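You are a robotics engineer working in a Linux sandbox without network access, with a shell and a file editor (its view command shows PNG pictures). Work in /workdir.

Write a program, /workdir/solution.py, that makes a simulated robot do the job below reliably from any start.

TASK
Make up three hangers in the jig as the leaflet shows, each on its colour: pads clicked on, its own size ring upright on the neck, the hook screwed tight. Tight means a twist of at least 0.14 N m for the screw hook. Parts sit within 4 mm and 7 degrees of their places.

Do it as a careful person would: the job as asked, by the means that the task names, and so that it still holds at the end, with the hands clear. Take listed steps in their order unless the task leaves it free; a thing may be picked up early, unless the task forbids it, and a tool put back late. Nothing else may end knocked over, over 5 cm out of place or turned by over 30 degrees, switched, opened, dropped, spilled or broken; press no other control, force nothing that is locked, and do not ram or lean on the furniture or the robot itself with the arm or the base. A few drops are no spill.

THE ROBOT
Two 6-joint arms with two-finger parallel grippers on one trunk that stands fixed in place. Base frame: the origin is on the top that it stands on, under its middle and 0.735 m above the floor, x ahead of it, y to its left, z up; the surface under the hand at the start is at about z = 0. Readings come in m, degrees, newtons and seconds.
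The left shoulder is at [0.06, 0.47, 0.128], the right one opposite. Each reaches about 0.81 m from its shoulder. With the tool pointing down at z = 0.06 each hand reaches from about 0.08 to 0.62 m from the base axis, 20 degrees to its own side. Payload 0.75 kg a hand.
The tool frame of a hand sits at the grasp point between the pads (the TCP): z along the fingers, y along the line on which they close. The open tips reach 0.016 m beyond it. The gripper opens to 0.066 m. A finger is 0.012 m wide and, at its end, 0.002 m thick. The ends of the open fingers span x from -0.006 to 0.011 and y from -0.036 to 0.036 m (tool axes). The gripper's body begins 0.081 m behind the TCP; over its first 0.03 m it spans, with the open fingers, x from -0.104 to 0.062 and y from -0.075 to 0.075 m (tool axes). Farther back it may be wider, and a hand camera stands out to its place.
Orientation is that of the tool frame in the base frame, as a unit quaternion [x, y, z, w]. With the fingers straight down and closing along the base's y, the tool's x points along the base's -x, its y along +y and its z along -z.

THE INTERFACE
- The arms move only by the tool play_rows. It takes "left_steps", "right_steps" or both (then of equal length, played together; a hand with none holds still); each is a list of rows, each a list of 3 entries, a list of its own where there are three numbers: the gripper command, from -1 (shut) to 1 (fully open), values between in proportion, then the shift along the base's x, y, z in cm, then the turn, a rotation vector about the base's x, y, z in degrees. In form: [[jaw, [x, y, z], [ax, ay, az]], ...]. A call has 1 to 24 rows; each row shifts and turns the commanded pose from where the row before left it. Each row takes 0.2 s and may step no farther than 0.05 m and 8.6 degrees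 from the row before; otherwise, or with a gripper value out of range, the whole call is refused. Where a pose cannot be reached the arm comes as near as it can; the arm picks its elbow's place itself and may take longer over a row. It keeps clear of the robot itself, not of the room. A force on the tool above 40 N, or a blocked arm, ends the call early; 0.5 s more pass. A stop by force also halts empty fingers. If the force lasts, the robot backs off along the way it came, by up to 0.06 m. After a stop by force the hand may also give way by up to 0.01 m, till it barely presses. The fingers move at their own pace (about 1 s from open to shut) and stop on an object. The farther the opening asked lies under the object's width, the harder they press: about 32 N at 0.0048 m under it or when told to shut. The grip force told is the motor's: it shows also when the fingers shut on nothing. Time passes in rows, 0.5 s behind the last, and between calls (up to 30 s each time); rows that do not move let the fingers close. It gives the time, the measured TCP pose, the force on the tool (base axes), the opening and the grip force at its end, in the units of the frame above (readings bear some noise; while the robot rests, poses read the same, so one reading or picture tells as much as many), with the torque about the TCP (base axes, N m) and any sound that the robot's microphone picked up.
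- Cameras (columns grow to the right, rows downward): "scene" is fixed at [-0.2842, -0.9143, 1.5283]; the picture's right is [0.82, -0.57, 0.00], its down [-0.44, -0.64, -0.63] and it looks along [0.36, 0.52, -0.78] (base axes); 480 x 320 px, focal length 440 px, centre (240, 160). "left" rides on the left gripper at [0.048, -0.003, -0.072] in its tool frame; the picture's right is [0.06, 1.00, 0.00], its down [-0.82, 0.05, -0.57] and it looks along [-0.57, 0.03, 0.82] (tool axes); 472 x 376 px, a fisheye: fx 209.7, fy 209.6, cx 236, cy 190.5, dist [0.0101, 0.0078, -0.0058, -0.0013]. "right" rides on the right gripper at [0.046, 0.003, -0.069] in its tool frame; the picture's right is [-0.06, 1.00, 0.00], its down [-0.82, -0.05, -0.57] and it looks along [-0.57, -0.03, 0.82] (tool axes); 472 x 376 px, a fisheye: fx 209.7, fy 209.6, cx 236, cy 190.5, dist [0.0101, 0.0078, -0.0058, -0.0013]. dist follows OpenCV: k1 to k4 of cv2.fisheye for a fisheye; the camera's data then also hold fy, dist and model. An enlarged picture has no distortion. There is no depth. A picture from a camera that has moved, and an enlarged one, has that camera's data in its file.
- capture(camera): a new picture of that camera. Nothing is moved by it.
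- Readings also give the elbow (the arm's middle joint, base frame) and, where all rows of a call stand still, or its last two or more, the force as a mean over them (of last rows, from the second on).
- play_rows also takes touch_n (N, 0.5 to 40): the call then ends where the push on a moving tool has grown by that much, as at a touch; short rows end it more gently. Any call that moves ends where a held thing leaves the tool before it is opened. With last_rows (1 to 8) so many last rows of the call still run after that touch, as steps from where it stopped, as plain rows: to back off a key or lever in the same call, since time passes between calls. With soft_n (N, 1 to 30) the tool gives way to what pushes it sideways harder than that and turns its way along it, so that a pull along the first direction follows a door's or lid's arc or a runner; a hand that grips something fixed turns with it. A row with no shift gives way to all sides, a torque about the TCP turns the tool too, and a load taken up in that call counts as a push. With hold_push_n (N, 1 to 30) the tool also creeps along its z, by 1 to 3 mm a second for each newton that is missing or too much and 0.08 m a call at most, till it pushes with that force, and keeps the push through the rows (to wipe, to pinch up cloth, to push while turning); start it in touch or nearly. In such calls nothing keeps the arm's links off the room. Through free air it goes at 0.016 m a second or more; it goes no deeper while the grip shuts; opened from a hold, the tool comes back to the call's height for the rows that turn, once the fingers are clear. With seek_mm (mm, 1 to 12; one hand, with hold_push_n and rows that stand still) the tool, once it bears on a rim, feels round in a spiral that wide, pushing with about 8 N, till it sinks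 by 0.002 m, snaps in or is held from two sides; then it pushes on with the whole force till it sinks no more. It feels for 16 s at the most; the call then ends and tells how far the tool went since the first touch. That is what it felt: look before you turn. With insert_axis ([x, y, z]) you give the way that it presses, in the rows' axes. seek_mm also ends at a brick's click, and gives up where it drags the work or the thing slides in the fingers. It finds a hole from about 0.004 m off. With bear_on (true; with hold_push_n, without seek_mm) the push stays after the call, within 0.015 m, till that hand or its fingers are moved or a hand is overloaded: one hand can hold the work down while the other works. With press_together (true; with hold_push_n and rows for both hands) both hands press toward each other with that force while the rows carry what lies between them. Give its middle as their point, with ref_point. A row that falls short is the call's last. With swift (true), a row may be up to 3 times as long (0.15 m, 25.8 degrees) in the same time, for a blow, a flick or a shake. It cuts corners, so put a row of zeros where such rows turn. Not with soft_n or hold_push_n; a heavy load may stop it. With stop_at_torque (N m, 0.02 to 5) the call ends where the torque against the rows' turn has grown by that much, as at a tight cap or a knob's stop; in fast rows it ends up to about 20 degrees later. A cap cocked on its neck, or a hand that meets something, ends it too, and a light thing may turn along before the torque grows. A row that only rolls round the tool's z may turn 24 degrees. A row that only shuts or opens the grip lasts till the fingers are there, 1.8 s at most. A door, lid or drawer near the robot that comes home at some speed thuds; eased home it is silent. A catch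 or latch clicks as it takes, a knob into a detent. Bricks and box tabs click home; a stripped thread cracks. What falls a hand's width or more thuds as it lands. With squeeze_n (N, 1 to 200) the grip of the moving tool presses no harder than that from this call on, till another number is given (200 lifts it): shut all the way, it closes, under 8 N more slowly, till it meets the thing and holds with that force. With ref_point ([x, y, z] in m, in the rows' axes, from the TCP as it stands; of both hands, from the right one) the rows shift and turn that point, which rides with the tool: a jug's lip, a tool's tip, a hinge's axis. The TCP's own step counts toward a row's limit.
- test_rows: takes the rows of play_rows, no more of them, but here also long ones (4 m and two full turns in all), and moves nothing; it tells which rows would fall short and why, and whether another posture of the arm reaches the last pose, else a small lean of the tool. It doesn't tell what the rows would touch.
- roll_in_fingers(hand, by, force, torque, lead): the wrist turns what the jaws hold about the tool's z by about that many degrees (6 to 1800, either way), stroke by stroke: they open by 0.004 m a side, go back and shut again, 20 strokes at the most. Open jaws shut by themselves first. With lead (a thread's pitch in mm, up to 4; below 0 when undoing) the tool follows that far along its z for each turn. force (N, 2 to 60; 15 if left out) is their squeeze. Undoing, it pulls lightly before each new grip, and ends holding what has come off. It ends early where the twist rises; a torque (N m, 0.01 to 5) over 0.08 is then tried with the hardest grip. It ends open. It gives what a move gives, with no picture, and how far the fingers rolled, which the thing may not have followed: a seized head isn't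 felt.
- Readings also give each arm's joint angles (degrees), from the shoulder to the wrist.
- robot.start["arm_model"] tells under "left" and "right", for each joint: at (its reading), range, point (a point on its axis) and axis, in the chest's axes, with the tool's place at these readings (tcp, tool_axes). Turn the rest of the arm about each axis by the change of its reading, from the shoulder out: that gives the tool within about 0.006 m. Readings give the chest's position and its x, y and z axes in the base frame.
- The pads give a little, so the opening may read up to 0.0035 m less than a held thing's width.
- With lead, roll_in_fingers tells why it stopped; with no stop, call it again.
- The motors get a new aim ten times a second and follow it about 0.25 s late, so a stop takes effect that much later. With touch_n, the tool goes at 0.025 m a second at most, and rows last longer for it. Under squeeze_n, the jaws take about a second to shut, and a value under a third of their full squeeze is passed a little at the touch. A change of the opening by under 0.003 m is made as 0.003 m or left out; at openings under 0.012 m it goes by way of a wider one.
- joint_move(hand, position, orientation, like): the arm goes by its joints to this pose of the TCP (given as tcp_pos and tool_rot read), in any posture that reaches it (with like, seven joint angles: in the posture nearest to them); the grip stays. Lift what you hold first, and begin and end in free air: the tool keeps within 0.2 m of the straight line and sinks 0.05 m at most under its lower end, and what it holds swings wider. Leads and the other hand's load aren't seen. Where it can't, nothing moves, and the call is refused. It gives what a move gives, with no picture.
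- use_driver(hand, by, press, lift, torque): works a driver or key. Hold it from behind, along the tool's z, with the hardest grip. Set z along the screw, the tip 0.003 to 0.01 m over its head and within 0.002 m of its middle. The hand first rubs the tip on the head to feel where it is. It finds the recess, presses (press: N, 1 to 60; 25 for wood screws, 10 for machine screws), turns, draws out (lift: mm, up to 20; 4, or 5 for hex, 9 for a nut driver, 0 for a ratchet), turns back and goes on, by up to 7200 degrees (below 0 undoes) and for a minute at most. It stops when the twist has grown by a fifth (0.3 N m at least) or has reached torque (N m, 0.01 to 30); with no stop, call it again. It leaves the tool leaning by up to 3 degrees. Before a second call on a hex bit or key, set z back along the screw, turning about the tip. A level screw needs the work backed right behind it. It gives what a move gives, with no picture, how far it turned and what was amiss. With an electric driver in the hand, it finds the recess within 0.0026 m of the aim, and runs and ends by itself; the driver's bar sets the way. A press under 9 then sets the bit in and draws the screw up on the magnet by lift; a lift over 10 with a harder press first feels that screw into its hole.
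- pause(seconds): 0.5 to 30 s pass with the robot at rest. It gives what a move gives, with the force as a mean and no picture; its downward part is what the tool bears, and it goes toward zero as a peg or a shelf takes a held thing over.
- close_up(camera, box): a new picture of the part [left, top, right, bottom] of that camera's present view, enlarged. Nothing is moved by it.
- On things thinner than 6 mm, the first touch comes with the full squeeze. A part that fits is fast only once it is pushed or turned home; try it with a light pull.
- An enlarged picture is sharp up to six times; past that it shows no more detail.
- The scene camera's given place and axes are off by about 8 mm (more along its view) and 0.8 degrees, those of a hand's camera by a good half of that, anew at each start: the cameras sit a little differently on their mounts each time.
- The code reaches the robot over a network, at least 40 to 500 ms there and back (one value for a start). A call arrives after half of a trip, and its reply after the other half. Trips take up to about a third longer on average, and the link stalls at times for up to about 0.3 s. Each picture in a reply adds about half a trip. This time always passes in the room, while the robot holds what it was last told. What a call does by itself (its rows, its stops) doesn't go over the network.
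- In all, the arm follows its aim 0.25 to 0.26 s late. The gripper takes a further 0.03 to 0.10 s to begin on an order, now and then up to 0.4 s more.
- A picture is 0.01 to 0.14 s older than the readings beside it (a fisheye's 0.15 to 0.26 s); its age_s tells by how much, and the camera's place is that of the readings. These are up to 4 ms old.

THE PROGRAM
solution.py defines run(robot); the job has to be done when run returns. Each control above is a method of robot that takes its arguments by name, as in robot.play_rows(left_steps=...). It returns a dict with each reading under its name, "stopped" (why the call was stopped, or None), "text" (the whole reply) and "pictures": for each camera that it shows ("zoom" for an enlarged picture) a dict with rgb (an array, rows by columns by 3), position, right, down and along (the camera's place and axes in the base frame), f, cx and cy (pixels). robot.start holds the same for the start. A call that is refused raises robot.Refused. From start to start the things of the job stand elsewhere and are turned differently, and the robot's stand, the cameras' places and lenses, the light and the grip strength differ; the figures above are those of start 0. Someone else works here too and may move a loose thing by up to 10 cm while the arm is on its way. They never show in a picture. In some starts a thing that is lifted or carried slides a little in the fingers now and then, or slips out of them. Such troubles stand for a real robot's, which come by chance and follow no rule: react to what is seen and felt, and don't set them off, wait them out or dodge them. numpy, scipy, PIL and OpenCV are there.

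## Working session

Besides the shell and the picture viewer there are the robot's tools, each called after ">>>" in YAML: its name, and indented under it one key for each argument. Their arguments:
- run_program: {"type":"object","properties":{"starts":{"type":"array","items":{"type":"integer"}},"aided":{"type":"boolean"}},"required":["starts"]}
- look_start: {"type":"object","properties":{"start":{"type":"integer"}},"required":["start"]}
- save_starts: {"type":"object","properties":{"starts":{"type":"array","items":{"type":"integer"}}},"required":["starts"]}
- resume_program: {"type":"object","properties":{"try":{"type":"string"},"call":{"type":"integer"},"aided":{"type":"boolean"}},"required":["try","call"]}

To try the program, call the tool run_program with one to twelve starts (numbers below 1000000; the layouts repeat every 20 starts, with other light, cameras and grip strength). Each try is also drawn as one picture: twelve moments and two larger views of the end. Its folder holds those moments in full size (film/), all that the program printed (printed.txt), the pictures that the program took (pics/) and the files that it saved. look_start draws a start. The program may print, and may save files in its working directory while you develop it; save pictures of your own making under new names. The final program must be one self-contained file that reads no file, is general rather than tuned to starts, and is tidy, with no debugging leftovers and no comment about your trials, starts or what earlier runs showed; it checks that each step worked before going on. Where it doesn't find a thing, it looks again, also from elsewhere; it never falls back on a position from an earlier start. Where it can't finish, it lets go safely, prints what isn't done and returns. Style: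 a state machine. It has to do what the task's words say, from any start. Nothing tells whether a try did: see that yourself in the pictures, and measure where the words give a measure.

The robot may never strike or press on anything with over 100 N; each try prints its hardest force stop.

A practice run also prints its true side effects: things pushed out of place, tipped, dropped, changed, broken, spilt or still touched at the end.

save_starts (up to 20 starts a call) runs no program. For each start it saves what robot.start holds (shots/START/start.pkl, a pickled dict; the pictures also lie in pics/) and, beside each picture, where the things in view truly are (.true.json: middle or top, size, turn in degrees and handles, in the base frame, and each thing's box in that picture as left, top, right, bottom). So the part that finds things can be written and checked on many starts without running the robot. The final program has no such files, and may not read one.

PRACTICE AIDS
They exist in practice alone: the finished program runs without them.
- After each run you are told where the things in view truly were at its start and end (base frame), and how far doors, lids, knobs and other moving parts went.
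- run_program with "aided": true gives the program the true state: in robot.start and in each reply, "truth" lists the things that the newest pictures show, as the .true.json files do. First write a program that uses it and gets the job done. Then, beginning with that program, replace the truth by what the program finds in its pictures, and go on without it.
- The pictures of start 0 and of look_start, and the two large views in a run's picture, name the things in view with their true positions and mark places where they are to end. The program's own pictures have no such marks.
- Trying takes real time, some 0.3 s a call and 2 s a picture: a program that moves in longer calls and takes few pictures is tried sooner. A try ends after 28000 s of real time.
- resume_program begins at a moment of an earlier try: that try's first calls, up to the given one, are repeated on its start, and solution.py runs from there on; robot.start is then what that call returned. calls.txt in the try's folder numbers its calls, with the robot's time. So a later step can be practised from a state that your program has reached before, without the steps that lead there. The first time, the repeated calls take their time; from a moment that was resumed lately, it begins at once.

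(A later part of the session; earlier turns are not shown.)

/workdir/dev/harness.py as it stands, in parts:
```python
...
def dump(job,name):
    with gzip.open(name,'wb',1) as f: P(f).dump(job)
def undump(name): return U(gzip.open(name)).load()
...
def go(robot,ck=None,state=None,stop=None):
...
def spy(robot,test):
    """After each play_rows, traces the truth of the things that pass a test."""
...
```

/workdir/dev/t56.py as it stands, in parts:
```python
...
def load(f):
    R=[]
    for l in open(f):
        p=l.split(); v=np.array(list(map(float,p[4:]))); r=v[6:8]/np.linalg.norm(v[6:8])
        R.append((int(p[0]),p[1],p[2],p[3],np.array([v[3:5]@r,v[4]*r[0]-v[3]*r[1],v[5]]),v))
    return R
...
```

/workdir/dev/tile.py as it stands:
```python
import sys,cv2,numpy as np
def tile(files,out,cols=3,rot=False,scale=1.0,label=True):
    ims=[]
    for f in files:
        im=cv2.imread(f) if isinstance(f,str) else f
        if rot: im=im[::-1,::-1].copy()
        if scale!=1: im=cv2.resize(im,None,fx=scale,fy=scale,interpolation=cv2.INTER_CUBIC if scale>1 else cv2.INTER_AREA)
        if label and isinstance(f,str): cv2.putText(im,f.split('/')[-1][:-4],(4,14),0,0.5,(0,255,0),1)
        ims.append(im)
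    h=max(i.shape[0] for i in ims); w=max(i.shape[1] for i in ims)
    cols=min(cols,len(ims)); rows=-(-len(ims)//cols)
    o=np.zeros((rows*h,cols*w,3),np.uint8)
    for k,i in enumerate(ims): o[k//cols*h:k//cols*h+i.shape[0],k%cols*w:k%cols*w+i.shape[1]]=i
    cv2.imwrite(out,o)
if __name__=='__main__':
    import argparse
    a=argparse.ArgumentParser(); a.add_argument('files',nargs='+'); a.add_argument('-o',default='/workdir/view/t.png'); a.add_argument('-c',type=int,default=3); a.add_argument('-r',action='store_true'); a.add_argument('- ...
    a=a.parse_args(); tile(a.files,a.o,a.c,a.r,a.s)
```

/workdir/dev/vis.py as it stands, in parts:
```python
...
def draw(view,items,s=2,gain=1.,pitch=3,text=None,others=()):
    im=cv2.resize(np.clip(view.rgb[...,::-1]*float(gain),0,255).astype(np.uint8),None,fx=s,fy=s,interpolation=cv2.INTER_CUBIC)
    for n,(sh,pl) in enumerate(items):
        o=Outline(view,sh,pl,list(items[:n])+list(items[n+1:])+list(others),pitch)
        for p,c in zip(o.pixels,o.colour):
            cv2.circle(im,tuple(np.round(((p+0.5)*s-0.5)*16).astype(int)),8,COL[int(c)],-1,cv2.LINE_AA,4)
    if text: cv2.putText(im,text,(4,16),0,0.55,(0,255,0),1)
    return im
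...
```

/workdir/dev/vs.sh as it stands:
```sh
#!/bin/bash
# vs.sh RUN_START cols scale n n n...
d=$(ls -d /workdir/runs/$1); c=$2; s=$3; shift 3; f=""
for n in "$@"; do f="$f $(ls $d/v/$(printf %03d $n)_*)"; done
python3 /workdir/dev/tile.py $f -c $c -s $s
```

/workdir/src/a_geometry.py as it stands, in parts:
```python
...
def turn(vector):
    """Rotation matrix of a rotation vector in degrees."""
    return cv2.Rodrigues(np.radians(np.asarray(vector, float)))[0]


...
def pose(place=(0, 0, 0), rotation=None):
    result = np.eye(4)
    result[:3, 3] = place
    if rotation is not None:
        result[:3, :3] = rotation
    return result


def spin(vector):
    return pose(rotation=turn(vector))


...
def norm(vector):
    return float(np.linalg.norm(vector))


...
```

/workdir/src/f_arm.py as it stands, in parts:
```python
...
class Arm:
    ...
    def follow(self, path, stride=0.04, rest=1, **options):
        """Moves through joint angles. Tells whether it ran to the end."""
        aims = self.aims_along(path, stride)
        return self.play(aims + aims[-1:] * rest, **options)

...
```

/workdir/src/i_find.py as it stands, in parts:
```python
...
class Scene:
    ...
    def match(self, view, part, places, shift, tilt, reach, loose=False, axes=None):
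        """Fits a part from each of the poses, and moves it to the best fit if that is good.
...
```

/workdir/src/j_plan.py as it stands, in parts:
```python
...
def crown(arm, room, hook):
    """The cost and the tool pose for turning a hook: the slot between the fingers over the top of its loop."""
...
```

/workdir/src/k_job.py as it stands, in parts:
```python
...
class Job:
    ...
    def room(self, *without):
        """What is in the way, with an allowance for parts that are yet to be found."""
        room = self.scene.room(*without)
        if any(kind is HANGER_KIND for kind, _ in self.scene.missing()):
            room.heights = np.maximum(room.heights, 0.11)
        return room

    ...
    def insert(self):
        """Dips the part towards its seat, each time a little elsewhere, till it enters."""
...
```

```bash
cd /workdir/runs/042_start71; grep -n -B14 -A26 "^321 " trace.txt | cut -d- -f2- | grep -v "make_room\| choose$\| recover$" | cut -c1-150; cd /workdir; dev/vs.sh 042_start71 6 0.5 139 140 141 142 143 145 120 121 122 123 124 114; ls runs/042_start71/film runs/042_start71 | head -40
```

```text
    shift [ 81.4 112.5  70.5] [-0.1, -0.8, 9.6]
    shift [ 82.1 112.3  70.5] [-1.4, 1.4, 17.8]
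    ! 303 heard: snap
    shift [ 82.7 112.4  69.6] [-2.9, 3.0, 24.7]
305 t449 check
    v61 follow True [80.1  0.1 31. ] lean 0.1 0.78
    v62 pad ok 0.93/97 at [ 80.3 114.2  57.9] tilt 1 moved 0.2/1
  > right pad of the red hanger right cost 4.8 rest [-222.  -90.    0.] [ 0  0 30] from [  34. -289.   21.] lean 0 cpu 1
307 t449 approach
    v63 pad ok 0.95/105 at [  34.3 -288.5   21.1] tilt 0 moved 0.9/1
315 t462 grasp
    v64 pad ok 0.76/87 at [  34.4 -289.2   56.5] tilt 0 moved 0.6/1
    v65 pad ok 0.76/87 at [  34.4 -289.2   56.5] tilt 0 moved 0.6/1
148:321 t470 carry
    ! 323 heard: thud stopped in row 17 (right hand): the held thing left the tool; the commanded pose is now the measured one
  TROUBLE the arm was stopped on its way
carry: the arm was stopped on its way
324 t477 survey
    v66 pad NO 0.30/208 at [-177.   -49.5   31.6] tilt 153 moved 34.4/178
    v67 pad NO 0.33/209 at [-176.8  -49.4   30.8] tilt 152 moved 33.7/178
    v68 pad NO 0.10/215 at [-183.4    6.3   11. ] tilt 176 moved 21.4/176
    v69 pad ok 0.69/200 at [-171.8  -48.1   22.4] tilt 111 moved 20.7/136
  > right pad of the red hanger right cost 6.6 rest [-222.   90.    0.] [ 0  0 90] from [-179. -208.   17.] lean 15 cpu 0
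340 t490 approach
    v70 pad ok 0.85/124 at [-179.  -207.7   17. ] tilt 19 moved 0.4/1
345 t502 grasp
    v71 pad ok 0.72/101 at [-179.4 -207.4   52.5] tilt 19 moved 0.3/1
    v72 pad ok 0.73/101 at [-179.4 -207.4   52.5] tilt 19 moved 0.3/1
351 t510 carry
355 t520 put_down
    v73 pad ok 0.67/101 at [-224.5   86.2   39.5] tilt 1 moved 0.1/0
    v74 pad ok 0.68/101 at [-224.5   86.2   39.5] tilt 1 moved 0.1/0
  > right pad of the red hanger left cost 0.5 final from [-222.   90.   10.] lean 0 cpu 0
360 t526 approach
    v75 pad ok 0.68/96 at [-222.8   90.4   10. ] tilt 0 moved 0.9/1
runs/042_start71:
calls.txt
ck
film
film.png
log.pkl
m
pics
printed.txt
slides.txt
solution.py
src
trace.txt
v

runs/042_start71/film:
00_0s.png
01_52s.png
02_104s.png
03_216s.png
04_341s.png
05_520s.png
06_713s.png
07_881s.png
08_1085s.png
09_1484s.png
10_1830s.png
11_2168s.png
```

View /workdir/view/t.png

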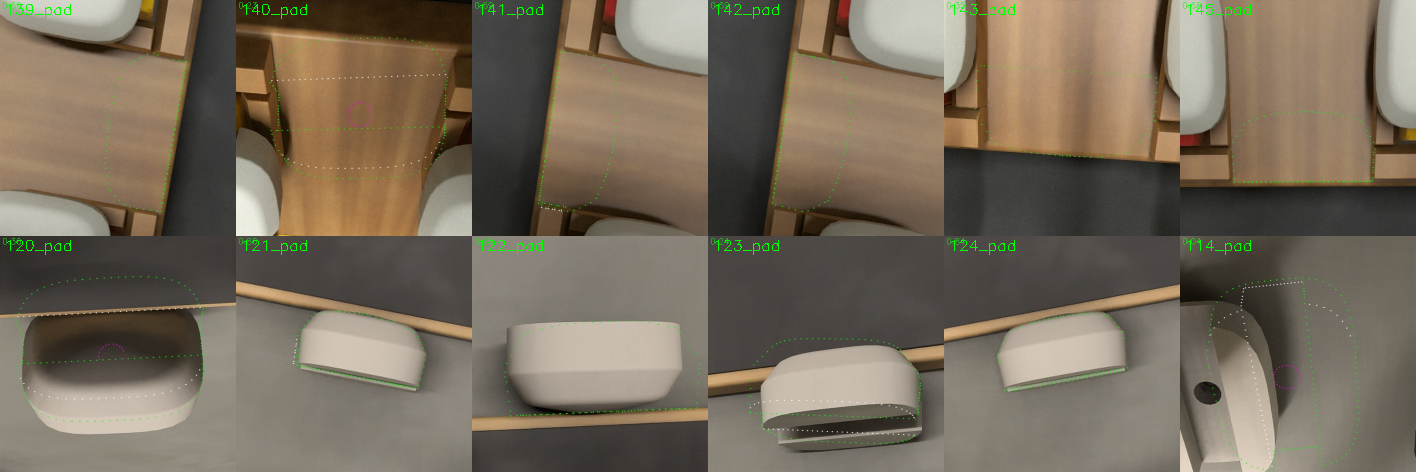

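```bash
cd /workdir/runs/042_start71; grep -m22 " v[0-9]* \(pad\|hook\)" trace.txt | cut -c1-110; sed -n 1,203p /workdir/src/e_kinematics.py | sed -n '/^class Room/,$p'; ls /workdir/dev
```

```text
    v4 pad NO 0.17/197 at [-154.6  348.7   21.7] tilt 176 moved 21.3/176
    v5 pad NO 0.16/197 at [-154.6  347.2   21.7] tilt 176 moved 21.5/176
    v6 pad NO 0.37/130 at [-27.7 148.6  56. ] tilt 82 moved 22.5/83
    v7 pad ok 0.65/107 at [-37.3 146.3  46.5] tilt 80 moved 21.7/80
    v9 pad NO 0.41/95 at [-86.8 -62.8  44.3] tilt 2 moved 3.7/2
    v10 hook NO 0.02/213 at [  14.5 -198.8   18.1] tilt 96 moved 4.5/2
    v11 hook NO 0.12/264 at [  14.6 -219.7   18.1] tilt 96 moved 7.2/3
    v12 hook NO 0.08/266 at [ -16.4 -176.6   38.1] tilt 123 moved 1.9/10
    v13 pad NO 0.39/96 at [-86.9 -62.6  41.4] tilt 3 moved 2.3/3
    v14 hook NO 0.02/213 at [  14.8 -199.9   18.1] tilt 96 moved 6.5/3
    v15 hook NO 0.03/266 at [  14.7 -218.5   18.1] tilt 96 moved 5.2/0
    v16 hook NO 0.05/268 at [ -16.3 -176.6   38.1] tilt 123 moved 1.4/12
    v18 hook NO 0.04/270 at [ 115.9 -216.1   30.9] tilt 61 moved 20.8/161
    v19 pad ok 0.80/102 at [  66.7 -404.6   20.8] tilt 0 moved 0.8/3
    v20 hook ok 0.69/313 at [  13.4 -223.4   18.1] tilt 97 moved 2.1/1
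    v22 pad ok 0.75/73 at [  34.3 -289.4   20.8] tilt 0 moved 1.0/1
    v23 pad ok 0.61/88 at [-165.9 -278.2   20.7] tilt 7 moved 1.1/9
    v24 pad ok 0.90/107 at [-179.  -207.9   16.9] tilt 18 moved 1.1/5
    v25 hook ok 0.65/280 at [ -72.5 -311.    18.1] tilt 97 moved 2.0/0
    v26 hook ok 0.60/247 at [-101.9 -377.7   18.2] tilt 97 moved 5.7/8
    v27 pad ok 0.78/98 at [  -0.6 -416.    20.8] tilt 0 moved 0.8/6
    v46 pad NO 0.22/205 at [-162.2 -276.5   22.9] tilt 156 moved 21.4/164
class Room:
    """The height of everything that stands on the table."""

    CELL = 2 * MM
    CORNER = np.array([-0.5, -0.76])
    SIZE = (500, 760)

    def __init__(self, items, ground=None):
        self.heights = np.zeros(self.SIZE, np.float32) if ground is None else ground.heights.copy()
        self.widened = {}
        for shape, place in items:
            for lump in shape.lumps:
                self.stamp(lump, place)

    def cells(self, points):
        cells = np.rint((points[..., :2] - self.CORNER) / self.CELL).astype(int)
        return cells[..., 0].clip(0, self.SIZE[0] - 1), cells[..., 1].clip(0, self.SIZE[1] - 1)

    def stamp(self, lump, place):
        window = tuple(slice(max(c.min() - 1, 0), c.max() + 2) for c in self.cells(put(place, lump.points)))
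        x, y = (self.CORNER[n] + np.arange(self.SIZE[n])[window[n]] * self.CELL for n in (0, 1))
        normals = lump.planes[:, :3] @ place[:3, :3].T
        room = normals @ place[:3, 3] - lump.planes[:, 3] + np.hypot(normals[:, 0], normals[:, 1]) * self.CELL / 2
        rise = np.where(np.abs(normals[:, 2]) < 1e-6, 1e-6, normals[:, 2])
        levels = (room - x[:, None, None] * normals[:, 0] - y[:, None] * normals[:, 1]) / rise
        top = np.minimum(levels[..., rise > 0].min(-1), put(place, lump.points)[:, 2].max())
        solid = top >= levels[..., rise < 0].max(-1)
        self.heights[window] = np.maximum(self.heights[window], np.where(solid, top, 0))

    def level(self, points, radius=0.0):
        """The greatest height within a radius of each point."""
        cells = round(radius / self.CELL)
        if cells not in self.widened:
            form = cv2.MORPH_ELLIPSE if 1 < cells < 8 else cv2.MORPH_RECT
            self.widened[cells] = cv2.dilate(self.heights, cv2.getStructuringElement(form, (2 * cells + 1,) * 2))
        return self.widened[cells][self.cells(points)]

    def headroom(self, tools, points, radius):
        """How far points that ride on each pose stay above things."""
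        spots = points @ np.swapaxes(tools[..., :3, :3], -1, -2) + tools[..., None, :3, 3]
        return (spots[..., 2] - self.level(spots, radius)).min(-1)

    def admits(self, tools, opening, margin, under=None):
        """Whether the hand is clear at each pose: by margin to the sides, by under below the fingers."""
        finger = FINGER_POINTS + Y * opening / 2
        under = margin if under is None else under
        return ((self.headroom(tools, np.vstack([finger, finger * [1, -1, 1]]), margin) > under)
                & (self.headroom(tools, BODY_POINTS, margin + 7 * MM) > margin + 2 * MM))
__pycache__
an1.py
an2.py
boot.py
build.py
bundle.py
calls.py
cmdtrack.py
e1.py
e40.py
ed.py
ev.py
exp.py
fing.pkl
grid.py
h_plan.py
harness.py
hookfits.gz
kin.pkl
kin0.py
lib.py
m1.py
md.py
mont.py
mounts.pkl
padfit.gz
pads.gz
parts.py
pm.py
scenes.pkl
st.py
st2.py
stops.py
stub.sh
survey.pkl
sv.py
syn.py
t1.py
t10.py
t11.py
t12.py
t13.py
t14.py
t15.py
t16.py
t17.py
t18.py
t19.py
t2.py
t20.py
t21.py
t22.py
t23.py
t24.py
t25.py
t26.py
t27.py
t28.py
t29.py
t3.py
t30.py
t31.py
t32.py
t33.py
t34.py
t35.py
t36.py
t37.py
t38.py
t39.py
t4.py
t5.py
t50.py
t51.py
t52.py
t53.py
t54.py
t55.py
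t56.py
t57.py
t58.py
t59.py
t6.py
t7.py
t8.py
t9.py
tile.py
tr.sh
truth.py
tv.py
vis.py
vs.sh
```

```bash
cd /workdir; cat > dev/t60.py <<'E'
import sys; sys.path.insert(0,'/workdir/dev')
from harness import *
run,n=sys.argv[1],sys.argv[2:]
os.makedirs('/workdir/view',exist_ok=True); ims=[]
for k in n:
    views,part,home,others=undump(f'/workdir/runs/{run}/m/f{int(k):03d}.gz')
    for v in views:
        ims.append(cv2.resize(draw(v,[(part.shape,home),(BENCH,np.eye(4))],1,200/np.percentile(v.rgb,98),pitch=7,text=k),(472,376)))
cv2.imwrite('/workdir/view/t.png',np.hstack(ims))
E
python3 dev/t60.py 042_start66 185 188 2>&1 | tail -3; grep -h "follow" runs/042_*/trace.txt | awk '{print $3, substr($NF,1,3)}' | sort | uniq -c
```

```text
      6 False 0.5
      6 False 0.6
      5 False 0.7
      5 False 0.8
      2 False 0.9
     23 True 0.5
     73 True 0.6
    144 True 0.7
    184 True 0.8
     88 True 0.9
     31 True 1.0
```

View /workdir/view/t.png

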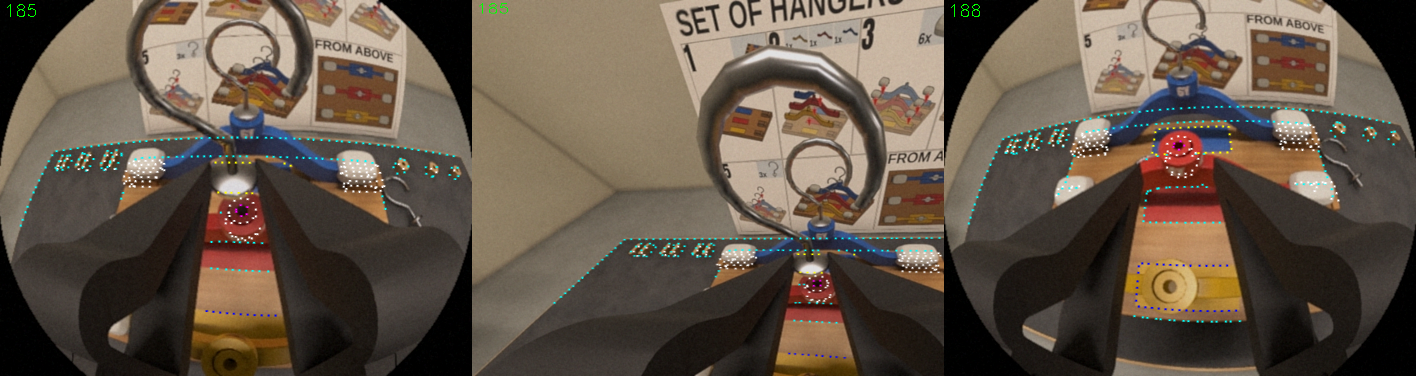

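```bash
cd /workdir; cat > dev/t61.py <<'E'
import sys; sys.path.insert(0,'/workdir/dev')
from harness import *
import multiprocessing as mp
def one(f):
    views,part,home,others=undump(f)
    up=min(home@part.kind.twins,key=lambda t:gap(t,part.place)[1])
    rid=[]
    for o in others:
        rel=inv(part.place)@o.place
        if o.kind is PAD_KIND and norm(np.abs(rel[:3,3])-np.array([PEG_AT,0,17])*MM)<.004:
            rid.append((o,pose(np.array([np.sign(rel[0,3])*PEG_AT,0,17])*MM)))
    rest=[(o.shape,o.place) for o in others if not any(o is r for r,_ in rid)]
    snug,slack=np.array([(0.8,0.5,0.1,0.3,0.05,0.2),(4,2.5,0.7,2.5,0.3,1.2)])*(MM,MM,MM,1,1,1)
    out=[]
    for way,spread in ((np.eye(4),snug),*((spin(X*l),snug) for l in(-7.5,7.5)),*((pose(np.array([5*e,0,6])*MM,turn(Y*-2.45*e)),slack) for e in(-1,1))):
        fit=Fit(views,[(part.shape,np.eye(4))]+[(o.shape,p) for o,p in rid],up@way,spread,(14,7,4,3),rest)
        out.append((fit.share,fit.count,*(fit.pivot[:3,3]-home[:3,3])*1e3))
    return f,len(views),len(rid),np.array(out)
if __name__=='__main__':
    fs=sorted(glob.glob('/workdir/runs/04[12]_*/m/f*.gz'))
    with mp.Pool(2) as p: r=p.map(one,fs,8)
    pickle.dump(r,open('/workdir/dev/follow.pkl','wb'))
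E
export OMP_NUM_THREADS=1 OPENBLAS_NUM_THREADS=1; time python3 dev/t61.py; cat > dev/t62.py <<'E'
import pickle,numpy as np
np.set_printoptions(suppress=True,linewidth=200,precision=2)
r=pickle.load(open('/workdir/dev/follow.pkl','rb'))
print(len(r),np.percentile([o[0,0] for *_,o in r],[1,5,25,50]),np.percentile([o[0,1] for *_,o in r],[1,5,25,50]))
for f,nv,nr,o in r:
    b=1+np.argmax(o[1:,0]); z=(o[b,0]-o[0,0])*np.sqrt(min(o[b,1],o[0,1]))
    if z>0.8 or o[0,0]<.5: print(f[16:25],f[-7:-3],nv,nr,'z %.1f'%z,b,o[:,0],int(o[0,1]),o[b,2:].round(1))
E
python3 dev/t62.py
```

```text
567 [0.34 0.6  0.76 0.84] [37.66 48.   76.   94.  ]
2_start60 f241 1 2 z 0.9 3 [0.78 0.48 0.38 0.88 0.76] 86 [1.7 2.5 5.4]
2_start61 f093 1 2 z 1.0 3 [0.79 0.56 0.59 0.89 0.53] 85 [2.6 1.4 5.1]
2_start61 f145 2 2 z 1.0 3 [0.76 0.44 0.54 0.89 0.77] 63 [-3.  -3.6  5.8]
2_start62 f180 2 2 z 0.8 1 [0.75 0.85 0.52 0.55 0.72] 80 [-1.9  0.3  0.2]
2_start63 f120 2 2 z -1.1 3 [0.44 0.26 0.19 0.32 0.26] 87 [ 2.  -4.8  5.4]
2_start63 f181 1 2 z 5.2 4 [0.29 0.24 0.44 0.55 0.83] 96 [4.4 6.8 6.5]
2_start63 f183 1 2 z 4.8 4 [0.3  0.11 0.19 0.69 0.78] 100 [2.9 6.4 6.4]
2_start63 f184 1 2 z 2.7 4 [0.59 0.07 0.18 0.71 0.85] 104 [0.3 6.3 5.5]
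2_start66 f185 2 2 z 1.8 4 [0.56 0.47 0.31 0.7  0.77] 72 [-7.2  3.2  6.3]
2_start67 f158 1 2 z 5.7 4 [0.34 0.27 0.43 0.72 0.92] 95 [4.2 8.9 6.9]
2_start67 f160 1 2 z 7.5 4 [0.11 0.02 0.14 0.57 0.88] 93 [2.5 9.4 6.7]
2_start67 f161 1 2 z 4.4 4 [0.4  0.2  0.12 0.62 0.82] 109 [0.9 9.6 6.5]
2_start67 f163 1 2 z 4.6 4 [0.44 0.31 0.34 0.77 0.9 ] 96 [0.5 9.2 6.4]
2_start67 f165 1 2 z 2.1 4 [0.54 0.18 0.46 0.61 0.79] 70 [0.8 9.1 6.1]
2_start67 f167 1 2 z 1.8 4 [0.56 0.17 0.5  0.6  0.78] 68 [0.8 9.1 6.1]
2_start67 f169 1 2 z 1.0 4 [0.64 0.11 0.3  0.72 0.74] 97 [0.4 9.5 5.8]
2_start67 f170 1 2 z 1.5 4 [0.61 0.13 0.34 0.67 0.76] 97 [1.1 9.3 5.6]
2_start67 f172 1 2 z 0.8 4 [0.63 0.09 0.34 0.66 0.72] 83 [1.  9.3 5.9]
2_start67 f186 1 2 z 0.8 4 [0.61 0.35 0.4  0.57 0.72] 59 [-1.3  3.2  6.2]
2_start67 f207 2 2 z 0.9 3 [0.51 0.37 0.39 0.67 0.58] 35 [-0.2  6.   6. ]
2_start67 f210 2 2 z 0.6 3 [0.46 0.43 0.29 0.58 0.44] 26 [2.  4.7 6. ]
2_start67 f254 1 2 z 3.8 4 [0.39 0.18 0.4  0.59 0.8 ] 88 [2.1 9.3 6.2]
2_start67 f255 1 2 z 3.7 4 [0.42 0.2  0.46 0.61 0.82] 91 [2.  9.3 6.2]
2_start67 f256 1 2 z 2.1 4 [0.61 0.09 0.11 0.73 0.81] 99 [2.3 9.4 6.2]
2_start67 f257 1 2 z 2.4 4 [0.62 0.13 0.09 0.81 0.89] 98 [0.3 9.6 6.2]
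2_start67 f260 1 2 z 3.7 4 [0.36 0.13 0.39 0.57 0.78] 78 [ 2.3 10.1  6.3]
2_start67 f261 1 2 z 3.9 4 [0.34 0.12 0.38 0.56 0.79] 76 [2.2 9.5 6.1]
2_start67 f262 1 2 z 2.1 3 [0.6  0.09 0.12 0.82 0.79] 89 [2.3 5.1 5.4]
2_start67 f263 1 2 z 2.7 4 [0.6  0.14 0.13 0.8  0.89] 98 [-0.4 10.1  6.3]
2_start67 f266 1 2 z 3.5 4 [0.34 0.16 0.38 0.58 0.73] 80 [ 1.6 10.1  6.2]
2_start67 f267 1 2 z 3.9 4 [0.34 0.14 0.34 0.59 0.79] 76 [1.8 9.8 6.2]
2_start67 f268 1 2 z 3.3 4 [0.65 0.15 0.24 0.68 0.97] 126 [ 0.4 10.   6.2]
2_start67 f269 1 2 z 3.2 4 [0.65 0.14 0.35 0.53 0.97] 118 [ 0.7 11.2  6.1]
2_start68 f178 2 2 z 1.2 1 [0.6  0.79 0.32 0.73 0.62] 47 [-0.9  0.4  0.1]
2_start68 f181 2 2 z 0.9 1 [0.76 0.93 0.57 0.71 0.58] 55 [-1.4  0.3  0.2]
2_start73 f140 2 2 z 1.1 3 [0.52 0.27 0.36 0.64 0.41] 89 [-2.1  4.5  5.9]
real	1m53.937s
user	3m44.484s
sys	0m0.382s
```

```bash
cd /workdir; grep -B6 -A8 "v181 follow" runs/042_start63/trace.txt | cut -c1-130; cat > solution.py <<'E'
import sys; sys.path.insert(0,'/workdir/dev')
from harness import *
def run(robot):
    spy(robot,lambda x:'blue' in x['name'] and 'hanger' in x['name'] or 'hook' in x['name'] and x['centre'][2]>.1)
    go(robot,ck=('042_start67',678),state='screw',stop=lambda job,name:name=='check')
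E
```

```text
    twist -20>168 False 0.0056
    twist -18>169 False 0.0053
    twist -17>169 False 0.0053
    ! 899 stopped in row 10 (right hand): the torque grew by the amount asked; the commanded pose is now the measured one
    twist -17>165 True 0.0068
909 t1248 check
    v181 follow True [ 4.2  6.3 37.6] lean 2.7 0.72
    v182 hook ok 0.48/316 at [  3.3   1.  150.5] tilt 3 moved 1.8/16
911 t1248 straighten
    v183 follow True [ 2.7  1.7 36.4] lean 2.6 0.73
923 t1268 check
    v184 follow True [ 0.2 -0.1 31. ] lean 0.3 0.72
    v185 hook ok 0.75/207 at [  0.5  -2.9 146.1] tilt 2 moved 3.1/179
925 t1268 choose
  > hook of the yellow hanger right cost 13.8 rest [  60.5 -261.9   23.9] [ 57 -99 -85] from [-133.  -97.   18.] lean 4 cpu 2
```

>>> resume_program:
  try: "042_start67"
  call: 678
  aided: true

```text
start 67: the program ran to its end; ended at 1176 s after 181 calls; force stops 0; side effects: none; picture: runs/043_start67/film.png
truly, at the start (base frame, m): yellow hanger middle [0.37, 0.267, 0.055], turned 0.0 degrees; yellow size ring middle [0.401, -0.389, 0.019], turned -132.0 degrees; red hanger middle [0.382, 0.401, 0.051], turned 166.0 degrees; red size ring middle [0.206, -0.256, 0.019], turned 67.0 degrees; blue hanger middle [0.37, 0.205, 0.055], turned 0.0 degrees; blue size ring middle [0.427, -0.339, 0.019], turned -108.0 degrees; screw hook middle [0.549, -0.367, 0.012], turned -68.0 degrees; shoulder pad middle [0.212, -0.331, 0.022], turned -5.0 degrees; shoulder pad middle [0.269, -0.292, 0.022], turned -89.0 degrees; screw hook middle [0.314, -0.205, 0.018], turned 131.0 degrees; shoulder pad middle [0.216, -0.143, 0.022], turned -22.0 degrees; shoulder pad middle [0.536, -0.439, 0.017], turned 117.0 degrees; screw hook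 middle [0.454, -0.191, 0.018], turned -88.0 degrees; shoulder pad middle [0.24, -0.44, 0.017], turned -152.0 degrees; shoulder pad middle [0.414, -0.252, 0.022], turned 159.0 degrees; hanger jig middle [0.37, -0.01, 0.027], turned -90.0 degrees
truly, at the end (base frame, m): yellow hanger middle [0.291, -0.009, 0.075], turned -90.0 degrees; yellow size ring middle [0.29, -0.009, 0.111], turned -8.0 degrees; red hanger middle [0.371, -0.01, 0.075], turned -90.0 degrees; red size ring middle [0.371, -0.009, 0.111], turned -142.0 degrees; blue hanger middle [0.452, -0.002, 0.081], turned 89.0 degrees; blue size ring middle [0.452, -0.004, 0.116], turned -158.0 degrees; screw hook middle [0.452, -0.006, 0.156], turned 88.0 degrees; shoulder pad middle [0.371, -0.124, 0.059], turned -90.0 degrees; shoulder pad middle [0.45, -0.115, 0.06], turned 89.0 degrees; screw hook middle [0.314, -0.205, 0.018], turned 131.0 degrees; shoulder pad middle [0.371, 0.104, 0.059], turned -90.0 degrees; shoulder pad middle [0.291, 0.105, 0.059], turned -90.0 degrees; screw hook middle [0.454, -0.19, 0.018], turned -88.0 degrees; shoulder pad middle [0.291, -0.123, 0.059], turned -91.0 degrees; shoulder pad middle [0.453, 0.112, 0.07], turned -91.0 degrees; hanger jig middle [0.371, -0.01, 0.027], turned -90.0 degrees
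```

```bash
cd /workdir; cut -c1-230 runs/043_start67/trace.txt | sed 's/blue hanger/H/; s/screw hook/K/; s/tNone//g; s/      spy //' | (head -14; echo ...; tail -24)
```

```text
678 t936 screw
680 [ 80.8  -3.9 231.6] q6 -45 [1.3, 1.4, 2.4] [-0.16, 0.04, -0.02] w25.1 H [450. -10.  75.] y90.0 t0 | K [450. -10. 156.] y88.0 t0
    v1 follow True [80.9  0.7 31. ] lean 0.3 0.82
683 [ 78.7  -1.9 225.7] q6 -44 [8.0, 8.7, 3.1] [-0.11, 0.11, -0.03] w25.1 H [450. -10.  75.] y90.0 t0 | K [450. -10. 156.] y88.0 t0
684 [ 78.4  -2.4 201.5] q6 -44 [7.1, 6.8, 2.4] [-0.11, 0.16, -0.03] w25.1 H [450. -10.  75.] y90.0 t0 | K [450. -10. 156.] y88.0 t0
685 [ 77.7  -1.7 200.5] q6 -44 [7.3, 7.9, 1.9] [-0.15, 0.05, -0.01] w4.6 H [451.  -9.  75.] y90.0 t0 | K [451. -10. 156.] y88.0 t0
686 [ 77.6  -3.3 199.2] q6 143 [1.1, -0.4, -3.3] [0.15, -0.06, 0.01] w5.1 H [451.  -9.  79.] y90.0 t0 | K [450.  -8. 160.] y-90.0 t0
    twist -44>143 False 0.0051
687 [ 76.6  -2.6 199.9] q6 143 [0.2, 1.2, -1.3] [-0.01, -0.09, 0.01] w24.8 H [451.  -9.  75.] y90.0 t0 | K [451.  -9. 155.] y-90.0 t0
688 [ 77.   -3.6 220.7] q6 144 [-5.0, -7.0, -2.9] [0.14, -0.15, 0.03] w24.8 H [451.  -9.  75.] y90.0 t0 | K [451.  -9. 155.] y-90.0 t0
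690 [ 79.9  -2.1 225.6] q6 -42 [-5.6, -7.8, -2.6] [0.05, -0.05, 0.01] w24.8 H [451.  -9.  75.] y90.0 t0 | K [451.  -9. 155.] y-90.0 t0
691 [ 80.9  -1.1 203.3] q6 -42 [7.9, 8.4, 3.2] [-0.09, 0.16, 0.0] w24.8 H [451.  -9.  75.] y90.0 t0 | K [451.  -9. 155.] y-90.0 t0
692 [ 80.4  -1.2 203.4] q6 -42 [7.3, 8.3, 2.0] [-0.09, 0.14, 0.01] w5.1 H [452.  -9.  75.] y90.0 t2 | K [455.  -9. 155.] y-94.0 t2
693 [ 80.2  -3.1 200.5] q6 145 [0.9, 0.9, -0.3] [0.18, -0.07, 0.02] w5.4 H [452.  -9.  80.] y90.0 t1 | K [453.  -8. 160.] y89.0 t1
...
756 [ 78.   -1.6 194.8] q6 162 [1.9, 1.7, -0.3] [-0.11, 0.11, 0.01] w5.1 H [452.  -3.  81.] y89.0 t3 | K [452.  -7. 156.] y-107.0 t3
    twist -25>162 False 0.0051
757 [ 78.4  -1.6 194.7] q6 162 [2.1, 4.3, 2.7] [-0.15, 0.03, 0.0] w25.1 H [452.  -3.  81.] y89.0 t3 | K [452.  -7. 156.] y-107.0 t3
758 [ 77.8  -1.8 219. ] q6 162 [-5.6, -6.2, -3.1] [0.11, -0.12, -0.02] w25.1 H [452.  -3.  81.] y89.0 t3 | K [452.  -7. 156.] y-107.0 t3
760 [ 79.6  -1.4 219.5] q6 -23 [-5.7, -7.2, -2.5] [0.14, -0.06, 0.02] w25.1 H [452.  -3.  81.] y89.0 t3 | K [452.  -7. 156.] y-107.0 t3
761 [ 79.9  -1.3 195. ] q6 -23 [8.0, 9.0, 2.3] [-0.15, 0.06, 0.01] w25.1 H [452.  -3.  81.] y89.0 t3 | K [452.  -7. 156.] y-107.0 t3
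762 [ 79.7  -1.6 194.9] q6 -23 [6.6, 8.2, 2.1] [-0.09, 0.13, -0.01] w4.3 H [452.  -3.  81.] y89.0 t3 | K [452.  -7. 156.] y-107.0 t3
    ! 763 stopped in row 10 (right hand): the torque grew by the amount asked; the commanded pose is now the measured one
763 [ 81.2  -5.4 193.3] q6 146 [2.7, 3.0, 2.5] [-0.31, 0.07, 0.19] w3.0 H [452.  -5.  80.] y90.0 t2 | K [453.  -8. 155.] y88.0 t2
764 [ 81.5  -4.9 193.2] q6 151 [3.6, 4.3, 3.2] [-0.13, 0.1, -0.02] w6.2 H [452.  -5.  80.] y90.0 t2 | K [454.  -8. 155.] y88.0 t3
765 [ 80.8  -5.4 192.5] q6 154 [-3.1, -3.1, -0.7] [0.02, -0.16, 0.09] w5.7 H [452.  -5.  80.] y90.0 t2 | K [453.  -8. 155.] y88.0 t2
766 [ 80.5  -5.6 192.4] q6 158 [-2.3, -3.9, 0.0] [-0.03, -0.15, 0.22] w7.0 H [452.  -5.  80.] y89.0 t2 | K [453.  -8. 155.] y88.0 t2
767 [ 81.   -5.8 192.4] q6 161 [-2.0, -3.4, -1.2] [-0.01, -0.12, 0.32] w7.6 H [452.  -4.  81.] y89.0 t3 | K [453.  -8. 156.] y88.0 t3
768 [ 81.9  -6.5 192.3] q6 165 [1.7, 0.0, 0.3] [-0.16, 0.07, 0.32] w8.1 H [453.  -4.  82.] y89.0 t3 | K [454.  -7. 157.] y88.0 t3
769 [ 81.6  -6.  192.3] q6 168 [-0.9, -2.1, -0.2] [-0.08, -0.26, 0.42] w8.9 H [453.  -3.  82.] y89.0 t3 | K [454.  -7. 157.] y87.0 t3
770 [ 82.6  -6.4 191.7] q6 164 [4.3, 4.6, 2.5] [-0.21, 0.03, 0.19] w7.0 H [453.  -2.  82.] y89.0 t3 | K [454.  -6. 157.] y88.0 t3
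    twist -23>164 True 0.007
771 [ 81.9  -6.6 191.2] q6 165 [-1.8, -3.2, -2.0] [0.08, -0.16, 0.0] w25.1 H [452.  -2.  81.] y89.0 t3 | K [452.  -6. 156.] y88.0 t3
772 [ 80.6  -6.5 211.4] q6 165 [-5.7, -8.2, -4.1] [0.17, -0.08, 0.0] w25.1 H [452.  -2.  81.] y89.0 t3 | K [452.  -6. 156.] y88.0 t3
775 [-17.  -25.1 243.1] q6 140 [1.8, 7.9, 1.9] [-0.05, 0.1, -0.14] w25.1 H [452.  -2.  81.] y89.0 t3 | K [452.  -6. 156.] y88.0 t3
777 [-17.4 -24.8 242.5] q6 141 [1.9, 3.3, 0.4] [-0.05, 0.1, 0.02] w65.9 H [452.  -2.  81.] y89.0 t3 | K [452.  -6. 156.] y88.0 t3
STOP 777
Not done: hook of the yellow hanger, hook of the red hanger, hook of the H
END t1175 calls 777 cpu 2 troubles 1
```

```bash
cd /workdir; grep spy runs/043_start67/trace.txt | sed 's/blue hanger/H/; s/screw hook/K/; s/      spy //' | python3 -c "
import sys,re
L=list(sys.stdin)
for l in L[2:-14]:
    m=re.match(r'(\d+) (\[.*?\]) (q6 \S+) .*(w\S+) (H.*)',l)
    if float(m[4][1:])<10 or 1: print(m[1],m[2],m[3],m[4],re.sub(r' +',' ',m[5]))
" | awk '{print}' | grep -v "w2[45].. H \[45[012]. -[0-9]*. 75" | cut -c1-120; grep -n "def pointing" -A8 src/*.py
```

```text
685 [ 77.7  -1.7 200.5] q6 -44 w4.6 H [451. -9. 75.] y90.0 t0 | K [451. -10. 156.] y88.0 t0
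686 [ 77.6  -3.3 199.2] q6 143 w5.1 H [451. -9. 79.] y90.0 t0 | K [450. -8. 160.] y-90.0 t0
692 [ 80.4  -1.2 203.4] q6 -42 w5.1 H [452. -9. 75.] y90.0 t2 | K [455. -9. 155.] y-94.0 t2
693 [ 80.2  -3.1 200.5] q6 145 w5.4 H [452. -9. 80.] y90.0 t1 | K [453. -8. 160.] y89.0 t1
699 [ 79.6  -2.3 201.4] q6 -40 w5.1 H [452. -9. 75.] y90.0 t1 | K [454. -9. 155.] y89.0 t1
700 [ 80.2  -3.7 199.7] q6 148 w5.1 H [452. -3. 81.] y89.0 t3 | K [453. -7. 161.] y-93.0 t3
701 [ 79.7  -3.8 199.8] q6 148 w25.1 H [452. -3. 81.] y89.0 t3 | K [452. -7. 160.] y-93.0 t3
702 [ 78.9  -4.  221.5] q6 148 w25.1 H [452. -3. 81.] y89.0 t3 | K [452. -7. 160.] y-93.0 t3
704 [ 79.7  -2.5 224.1] q6 -38 w25.1 H [452. -3. 81.] y89.0 t3 | K [452. -7. 160.] y-93.0 t3
705 [ 79.   -2.1 200.1] q6 -38 w25.1 H [452. -3. 81.] y89.0 t3 | K [452. -7. 160.] y-93.0 t3
706 [ 79.1  -2.1 199.6] q6 -38 w4.3 H [452. -3. 81.] y89.0 t3 | K [452. -7. 160.] y-93.0 t3
707 [ 79.7  -3.7 199.7] q6 149 w4.9 H [455. -3. 84.] y88.0 t4 | K [453. -8. 163.] y86.0 t4
708 [ 79.6  -3.8 200. ] q6 150 w24.8 H [455. -2. 82.] y88.0 t3 | K [455. -7. 161.] y86.0 t3
709 [ 78.9  -4.1 224.3] q6 150 w24.8 H [455. -2. 82.] y88.0 t3 | K [455. -7. 161.] y86.0 t3
711 [ 80.3  -1.6 224.7] q6 -36 w24.8 H [455. -2. 82.] y88.0 t3 | K [455. -7. 161.] y86.0 t3
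712 [ 79.5  -1.4 202.1] q6 -36 w24.8 H [455. -2. 82.] y88.0 t3 | K [455. -7. 161.] y86.0 t3
713 [ 79.2  -1.7 201.5] q6 -36 w5.7 H [455. -2. 82.] y88.0 t3 | K [454. -7. 161.] y86.0 t3
714 [ 78.7  -2.2 198. ] q6 151 w4.9 H [454. -4. 83.] y88.0 t4 | K [452. -9. 161.] y-98.0 t4
715 [ 78.7  -2.1 198.4] q6 152 w24.6 H [454. -4. 82.] y88.0 t3 | K [454. -8. 160.] y-98.0 t3
716 [ 78.9  -1.9 223.5] q6 152 w24.6 H [454. -4. 82.] y88.0 t3 | K [454. -8. 160.] y-98.0 t3
718 [ 79.3  -1.7 224. ] q6 -35 w24.6 H [454. -4. 82.] y88.0 t3 | K [454. -8. 160.] y-98.0 t3
719 [ 79.4  -1.6 199.2] q6 -35 w24.6 H [454. -4. 82.] y88.0 t3 | K [454. -8. 160.] y-98.0 t3
720 [ 79.4  -1.9 199.4] q6 -35 w5.4 H [453. -4. 82.] y88.0 t3 | K [451. -8. 160.] y-98.0 t3
721 [ 81.   -3.2 199.1] q6 153 w5.1 H [455. -2. 84.] y88.0 t4 | K [454. -8. 162.] y81.0 t4
722 [ 80.5  -3.  199.2] q6 153 w25.1 H [455. -2. 82.] y88.0 t3 | K [455. -6. 160.] y82.0 t3
723 [ 81.3  -3.7 223. ] q6 154 w25.1 H [455. -2. 82.] y88.0 t3 | K [455. -6. 160.] y82.0 t3
725 [ 79.   -2.8 222.7] q6 -32 w25.1 H [455. -2. 82.] y88.0 t3 | K [455. -6. 160.] y82.0 t3
726 [ 78.8  -2.  198.1] q6 -32 w25.1 H [455. -2. 82.] y88.0 t3 | K [455. -6. 160.] y82.0 t3
727 [ 78.3  -1.  197.3] q6 -33 w4.1 H [454. -2. 82.] y88.0 t3 | K [452. -6. 160.] y82.0 t3
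728 [ 77.8  -2.4 195.1] q6 155 w4.6 H [453. -5. 82.] y88.0 t3 | K [451. -9. 159.] y-101.0 t3
729 [ 78.5  -2.7 195.4] q6 156 w25.4 H [453. -5. 82.] y88.0 t3 | K [451. -9. 159.] y-101.0 t3
730 [ 77.3  -2.8 217.8] q6 156 w25.4 H [453. -5. 82.] y88.0 t3 | K [451. -9. 159.] y-101.0 t3
732 [ 79.8  -3.  223.4] q6 -31 w25.4 H [454. -5. 82.] y88.0 t3 | K [454. -9. 159.] y-102.0 t3
733 [ 79.7  -2.4 196.8] q6 -31 w25.4 H [454. -5. 82.] y88.0 t3 | K [454. -9. 159.] y-102.0 t3
734 [ 79.6  -2.4 196.8] q6 -31 w4.9 H [454. -5. 82.] y88.0 t3 | K [453. -9. 159.] y-101.0 t3
735 [ 80.   -3.2 195.6] q6 157 w5.4 H [454. -5. 82.] y88.0 t3 | K [453. -9. 159.] y78.0 t3
736 [ 79.9  -3.3 194.9] q6 157 w25.1 H [455. -5. 82.] y88.0 t3 | K [455. -9. 159.] y78.0 t3
737 [ 79.4  -3.1 216.1] q6 157 w25.1 H [455. -5. 82.] y88.0 t3 | K [455. -9. 159.] y78.0 t3
739 [ 79.1  -2.4 222.9] q6 -29 w25.1 H [455. -5. 82.] y88.0 t3 | K [455. -9. 159.] y78.0 t3
740 [ 79.7  -2.4 196.3] q6 -29 w25.1 H [455. -5. 82.] y88.0 t3 | K [455. -9. 159.] y78.0 t3
741 [ 79.1  -2.1 195.9] q6 -29 w5.9 H [454. -5. 82.] y88.0 t3 | K [453. -9. 159.] y78.0 t3
742 [ 78.7  -2.4 195.3] q6 159 w5.1 H [452. -4. 81.] y89.0 t3 | K [452. -7. 157.] y-103.0 t3
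743 [ 78.5  -2.9 194.9] q6 159 w25.1 H [452. -4. 81.] y89.0 t3 | K [452. -7. 157.] y-103.0 t3
744 [ 77.6  -3.5 215.7] q6 159 w25.1 H [452. -4. 81.] y89.0 t3 | K [452. -7. 157.] y-103.0 t3
746 [ 79.7  -0.9 225.8] q6 -28 w25.1 H [452. -4. 81.] y89.0 t3 | K [452. -7. 157.] y-103.0 t3
747 [ 80.   -1.8 197.3] q6 -28 w25.1 H [452. -4. 81.] y89.0 t3 | K [452. -7. 157.] y-103.0 t3
748 [ 80.3  -2.1 197.3] q6 -27 w4.3 H [452. -4. 81.] y89.0 t3 | K [452. -7. 157.] y-103.0 t3
749 [ 79.9  -3.  196.3] q6 160 w4.9 H [455. -4. 82.] y88.0 t3 | K [454. -8. 158.] y74.0 t3
750 [ 79.9  -3.8 196.3] q6 161 w24.8 H [455. -4. 82.] y88.0 t3 | K [455. -7. 158.] y74.0 t3
751 [ 79.7  -3.2 220.2] q6 160 w24.8 H [455. -4. 82.] y88.0 t3 | K [455. -7. 158.] y74.0 t3
753 [ 79.6  -2.6 222.9] q6 -25 w24.8 H [455. -4. 82.] y88.0 t3 | K [455. -7. 158.] y74.0 t3
754 [ 79.4  -2.2 196. ] q6 -25 w24.8 H [455. -4. 82.] y88.0 t3 | K [455. -7. 158.] y74.0 t3
755 [ 78.5  -1.6 195.7] q6 -25 w5.4 H [454. -3. 82.] y88.0 t3 | K [453. -7. 158.] y74.0 t3
756 [ 78.   -1.6 194.8] q6 162 w5.1 H [452. -3. 81.] y89.0 t3 | K [452. -7. 156.] y-107.0 t3
757 [ 78.4  -1.6 194.7] q6 162 w25.1 H [452. -3. 81.] y89.0 t3 | K [452. -7. 156.] y-107.0 t3
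758 [ 77.8  -1.8 219. ] q6 162 w25.1 H [452. -3. 81.] y89.0 t3 | K [452. -7. 156.] y-107.0 t3
760 [ 79.6  -1.4 219.5] q6 -23 w25.1 H [452. -3. 81.] y89.0 t3 | K [452. -7. 156.] y-107.0 t3
src/e_kinematics.py:61:def pointing(yaw=0.0, lean=0.0):
src/e_kinematics.py-62-    """The tool pointing down, then leant towards where its camera looks, which is along yaw."""
src/e_kinematics.py-63-    return turn(Z * yaw) @ turn(Y * -lean) @ DOWNWARD
src/e_kinematics.py-64-
src/e_kinematics.py-65-
src/e_kinematics.py-66-def differences(a, b):
src/e_kinematics.py-67-    """Poses b as small shifts and turns (radians) in the axes of poses a."""
src/e_kinematics.py-68-    back = np.swapaxes(a[..., :3, :3], -1, -2)
src/e_kinematics.py-69-    shift = (back @ (b[..., :3, 3] - a[..., :3, 3])[..., None])[..., 0]
```

```bash
cd /workdir; cat > dev/t63.py <<'E'
import sys; sys.path.insert(0,'/workdir/dev')
from harness import *
for f in sorted(glob.glob('/workdir/runs/042_*/ck/*_screw.gz')):
    j=undump(f); h=j.seat.part; room=j.scene.room(h)
    arm=min(j.arms,key=lambda a:crown(a,room,h)[0]+8*(a is not j.arm))
    print(f[18:25],j.seat.name[12:18],arm.side,[crown(a,room,h)[0] for a in j.arms],end=' | ' if 'yellow' not in j.seat.name else '\n')
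E
python3 dev/t63.py; sed -n 1,75p src/e_kinematics.py
```

```text
start60 blue h left [20, inf] | start60 red ha left [6, inf] | start60 yellow left [0, 36]
start61 blue h left [28, inf] | start61 red ha left [16, 32] | start61 yellow left [4, 22]
start62 blue h left [20, inf] | start62 red ha left [6, inf] | start62 yellow left [0, 34]
start63 blue h right [36, 34] | start63 red ha right [26, 22] | start63 yellow right [16, 12]
start66 blue h left [28, inf] | start66 red ha left [16, 32] | start67 blue h right [38, 36] | start67 red ha right [26, 24] | start67 yellow right [16, 12]
start68 blue h left [18, inf] | start68 red ha left [4, inf] | start68 yellow left [0, 34]
start71 blue h left [20, inf] | start71 red ha left [4, inf] | start71 yellow left [0, 34]
start72 blue h left [20, inf] | start72 red ha left [6, inf] | start72 yellow left [0, 34]
start73 blue h left [18, inf] | start73 red ha left [4, inf] | start73 yellow left [0, 34]
from d_parts import *  # DEV


# ---------------------------------------------------------------------------------------------
# Kinematics. The world frame is the jig's: its origin lies on the table under the jig's middle.
# ---------------------------------------------------------------------------------------------

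SHOULDERS = {"left": np.array([0.06, 0.47, 0.128]), "right": np.array([0.06, -0.47, 0.128])}
UPPER_ARM, FOREARM, WRIST = np.array([0.05955, 0, 0.3]), 0.3, 0.1997
JOINT_LOW = np.array([-120, -70, 27, -140, 12, -169])
JOINT_HIGH = np.array([120, 66, 150, 140, 121, 169])
DOWNWARD = np.diag([-1.0, 1.0, -1.0])


def hinge(axis, degrees):
    """Rotation matrices about the y (1) or z (2) axis."""
    radians = np.radians(degrees)
    a, b = (axis + 1) % 3, (axis + 2) % 3
    result = np.zeros(np.shape(radians) + (3, 3))
    result[..., axis, axis] = 1
    result[..., a, a] = result[..., b, b] = np.cos(radians)
    result[..., b, a] = np.sin(radians)
    result[..., a, b] = -np.sin(radians)
    return result


def links(joints):
    """The elbow, the wrist and the tool's pose, from the shoulder."""
    q = np.moveaxis(joints, -1, 0)
    waist = hinge(2, q[0])
    forearm = waist @ hinge(1, q[1] + q[2])
    elbow = waist @ hinge(1, q[1]) @ UPPER_ARM
    wrist = elbow + FOREARM * forearm[..., 2]
    tool = np.zeros(q.shape[1:] + (4, 4))
    tool[..., :3, :3] = forearm @ hinge(2, q[3]) @ hinge(1, q[4]) @ hinge(2, q[5])
    tool[..., :3, 3] = wrist + WRIST * tool[..., :3, 2]
    tool[..., 3, 3] = 1
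    return elbow, wrist, tool


def solve(tool):
    """Joint angles for tool poses that are given from the shoulder; out of reach the elbow is straight."""
    wrist = tool[..., :3, 3] - WRIST * tool[..., :3, 2]
    upper, crook = norm(UPPER_ARM), math.atan2(UPPER_ARM[0], UPPER_ARM[2])
    bend = np.arccos(np.clip(((wrist ** 2).sum(-1) - upper ** 2 - FOREARM ** 2) / (2 * upper * FOREARM), -1, 1))
    waist = np.degrees(np.arctan2(wrist[..., 1], wrist[..., 0]))
    lift = np.degrees(np.arctan2(np.hypot(wrist[..., 0], wrist[..., 1]), wrist[..., 2]) - crook
                      - np.arctan2(FOREARM * np.sin(bend), upper + FOREARM * np.cos(bend)))
    elbow = np.degrees(bend + crook)
    rest = np.swapaxes(hinge(2, waist) @ hinge(1, lift + elbow), -1, -2) @ tool[..., :3, :3]
    return np.stack([waist, lift, elbow, np.degrees(np.arctan2(rest[..., 1, 2], rest[..., 0, 2])),
                     np.degrees(np.arccos(np.clip(rest[..., 2, 2], -1, 1))),
                     np.degrees(np.arctan2(rest[..., 2, 1], -rest[..., 2, 0]))], -1)


def leeway(joints):
    """How many degrees the joints keep from the ends of their working range."""
    return np.minimum(joints - JOINT_LOW, JOINT_HIGH - joints).min(-1)


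def pointing(yaw=0.0, lean=0.0):
    """The tool pointing down, then leant towards where its camera looks, which is along yaw."""
    return turn(Z * yaw) @ turn(Y * -lean) @ DOWNWARD


def differences(a, b):
    """Poses b as small shifts and turns (radians) in the axes of poses a."""
    back = np.swapaxes(a[..., :3, :3], -1, -2)
    shift = (back @ (b[..., :3, 3] - a[..., :3, 3])[..., None])[..., 0]
    return np.concatenate([shift, Rotation.from_matrix(back @ b[..., :3, :3]).as_rotvec()], -1)


class Kinematics:
    """Where the tool truly is at given joint readings, as learnt from pictures of the bench.
```

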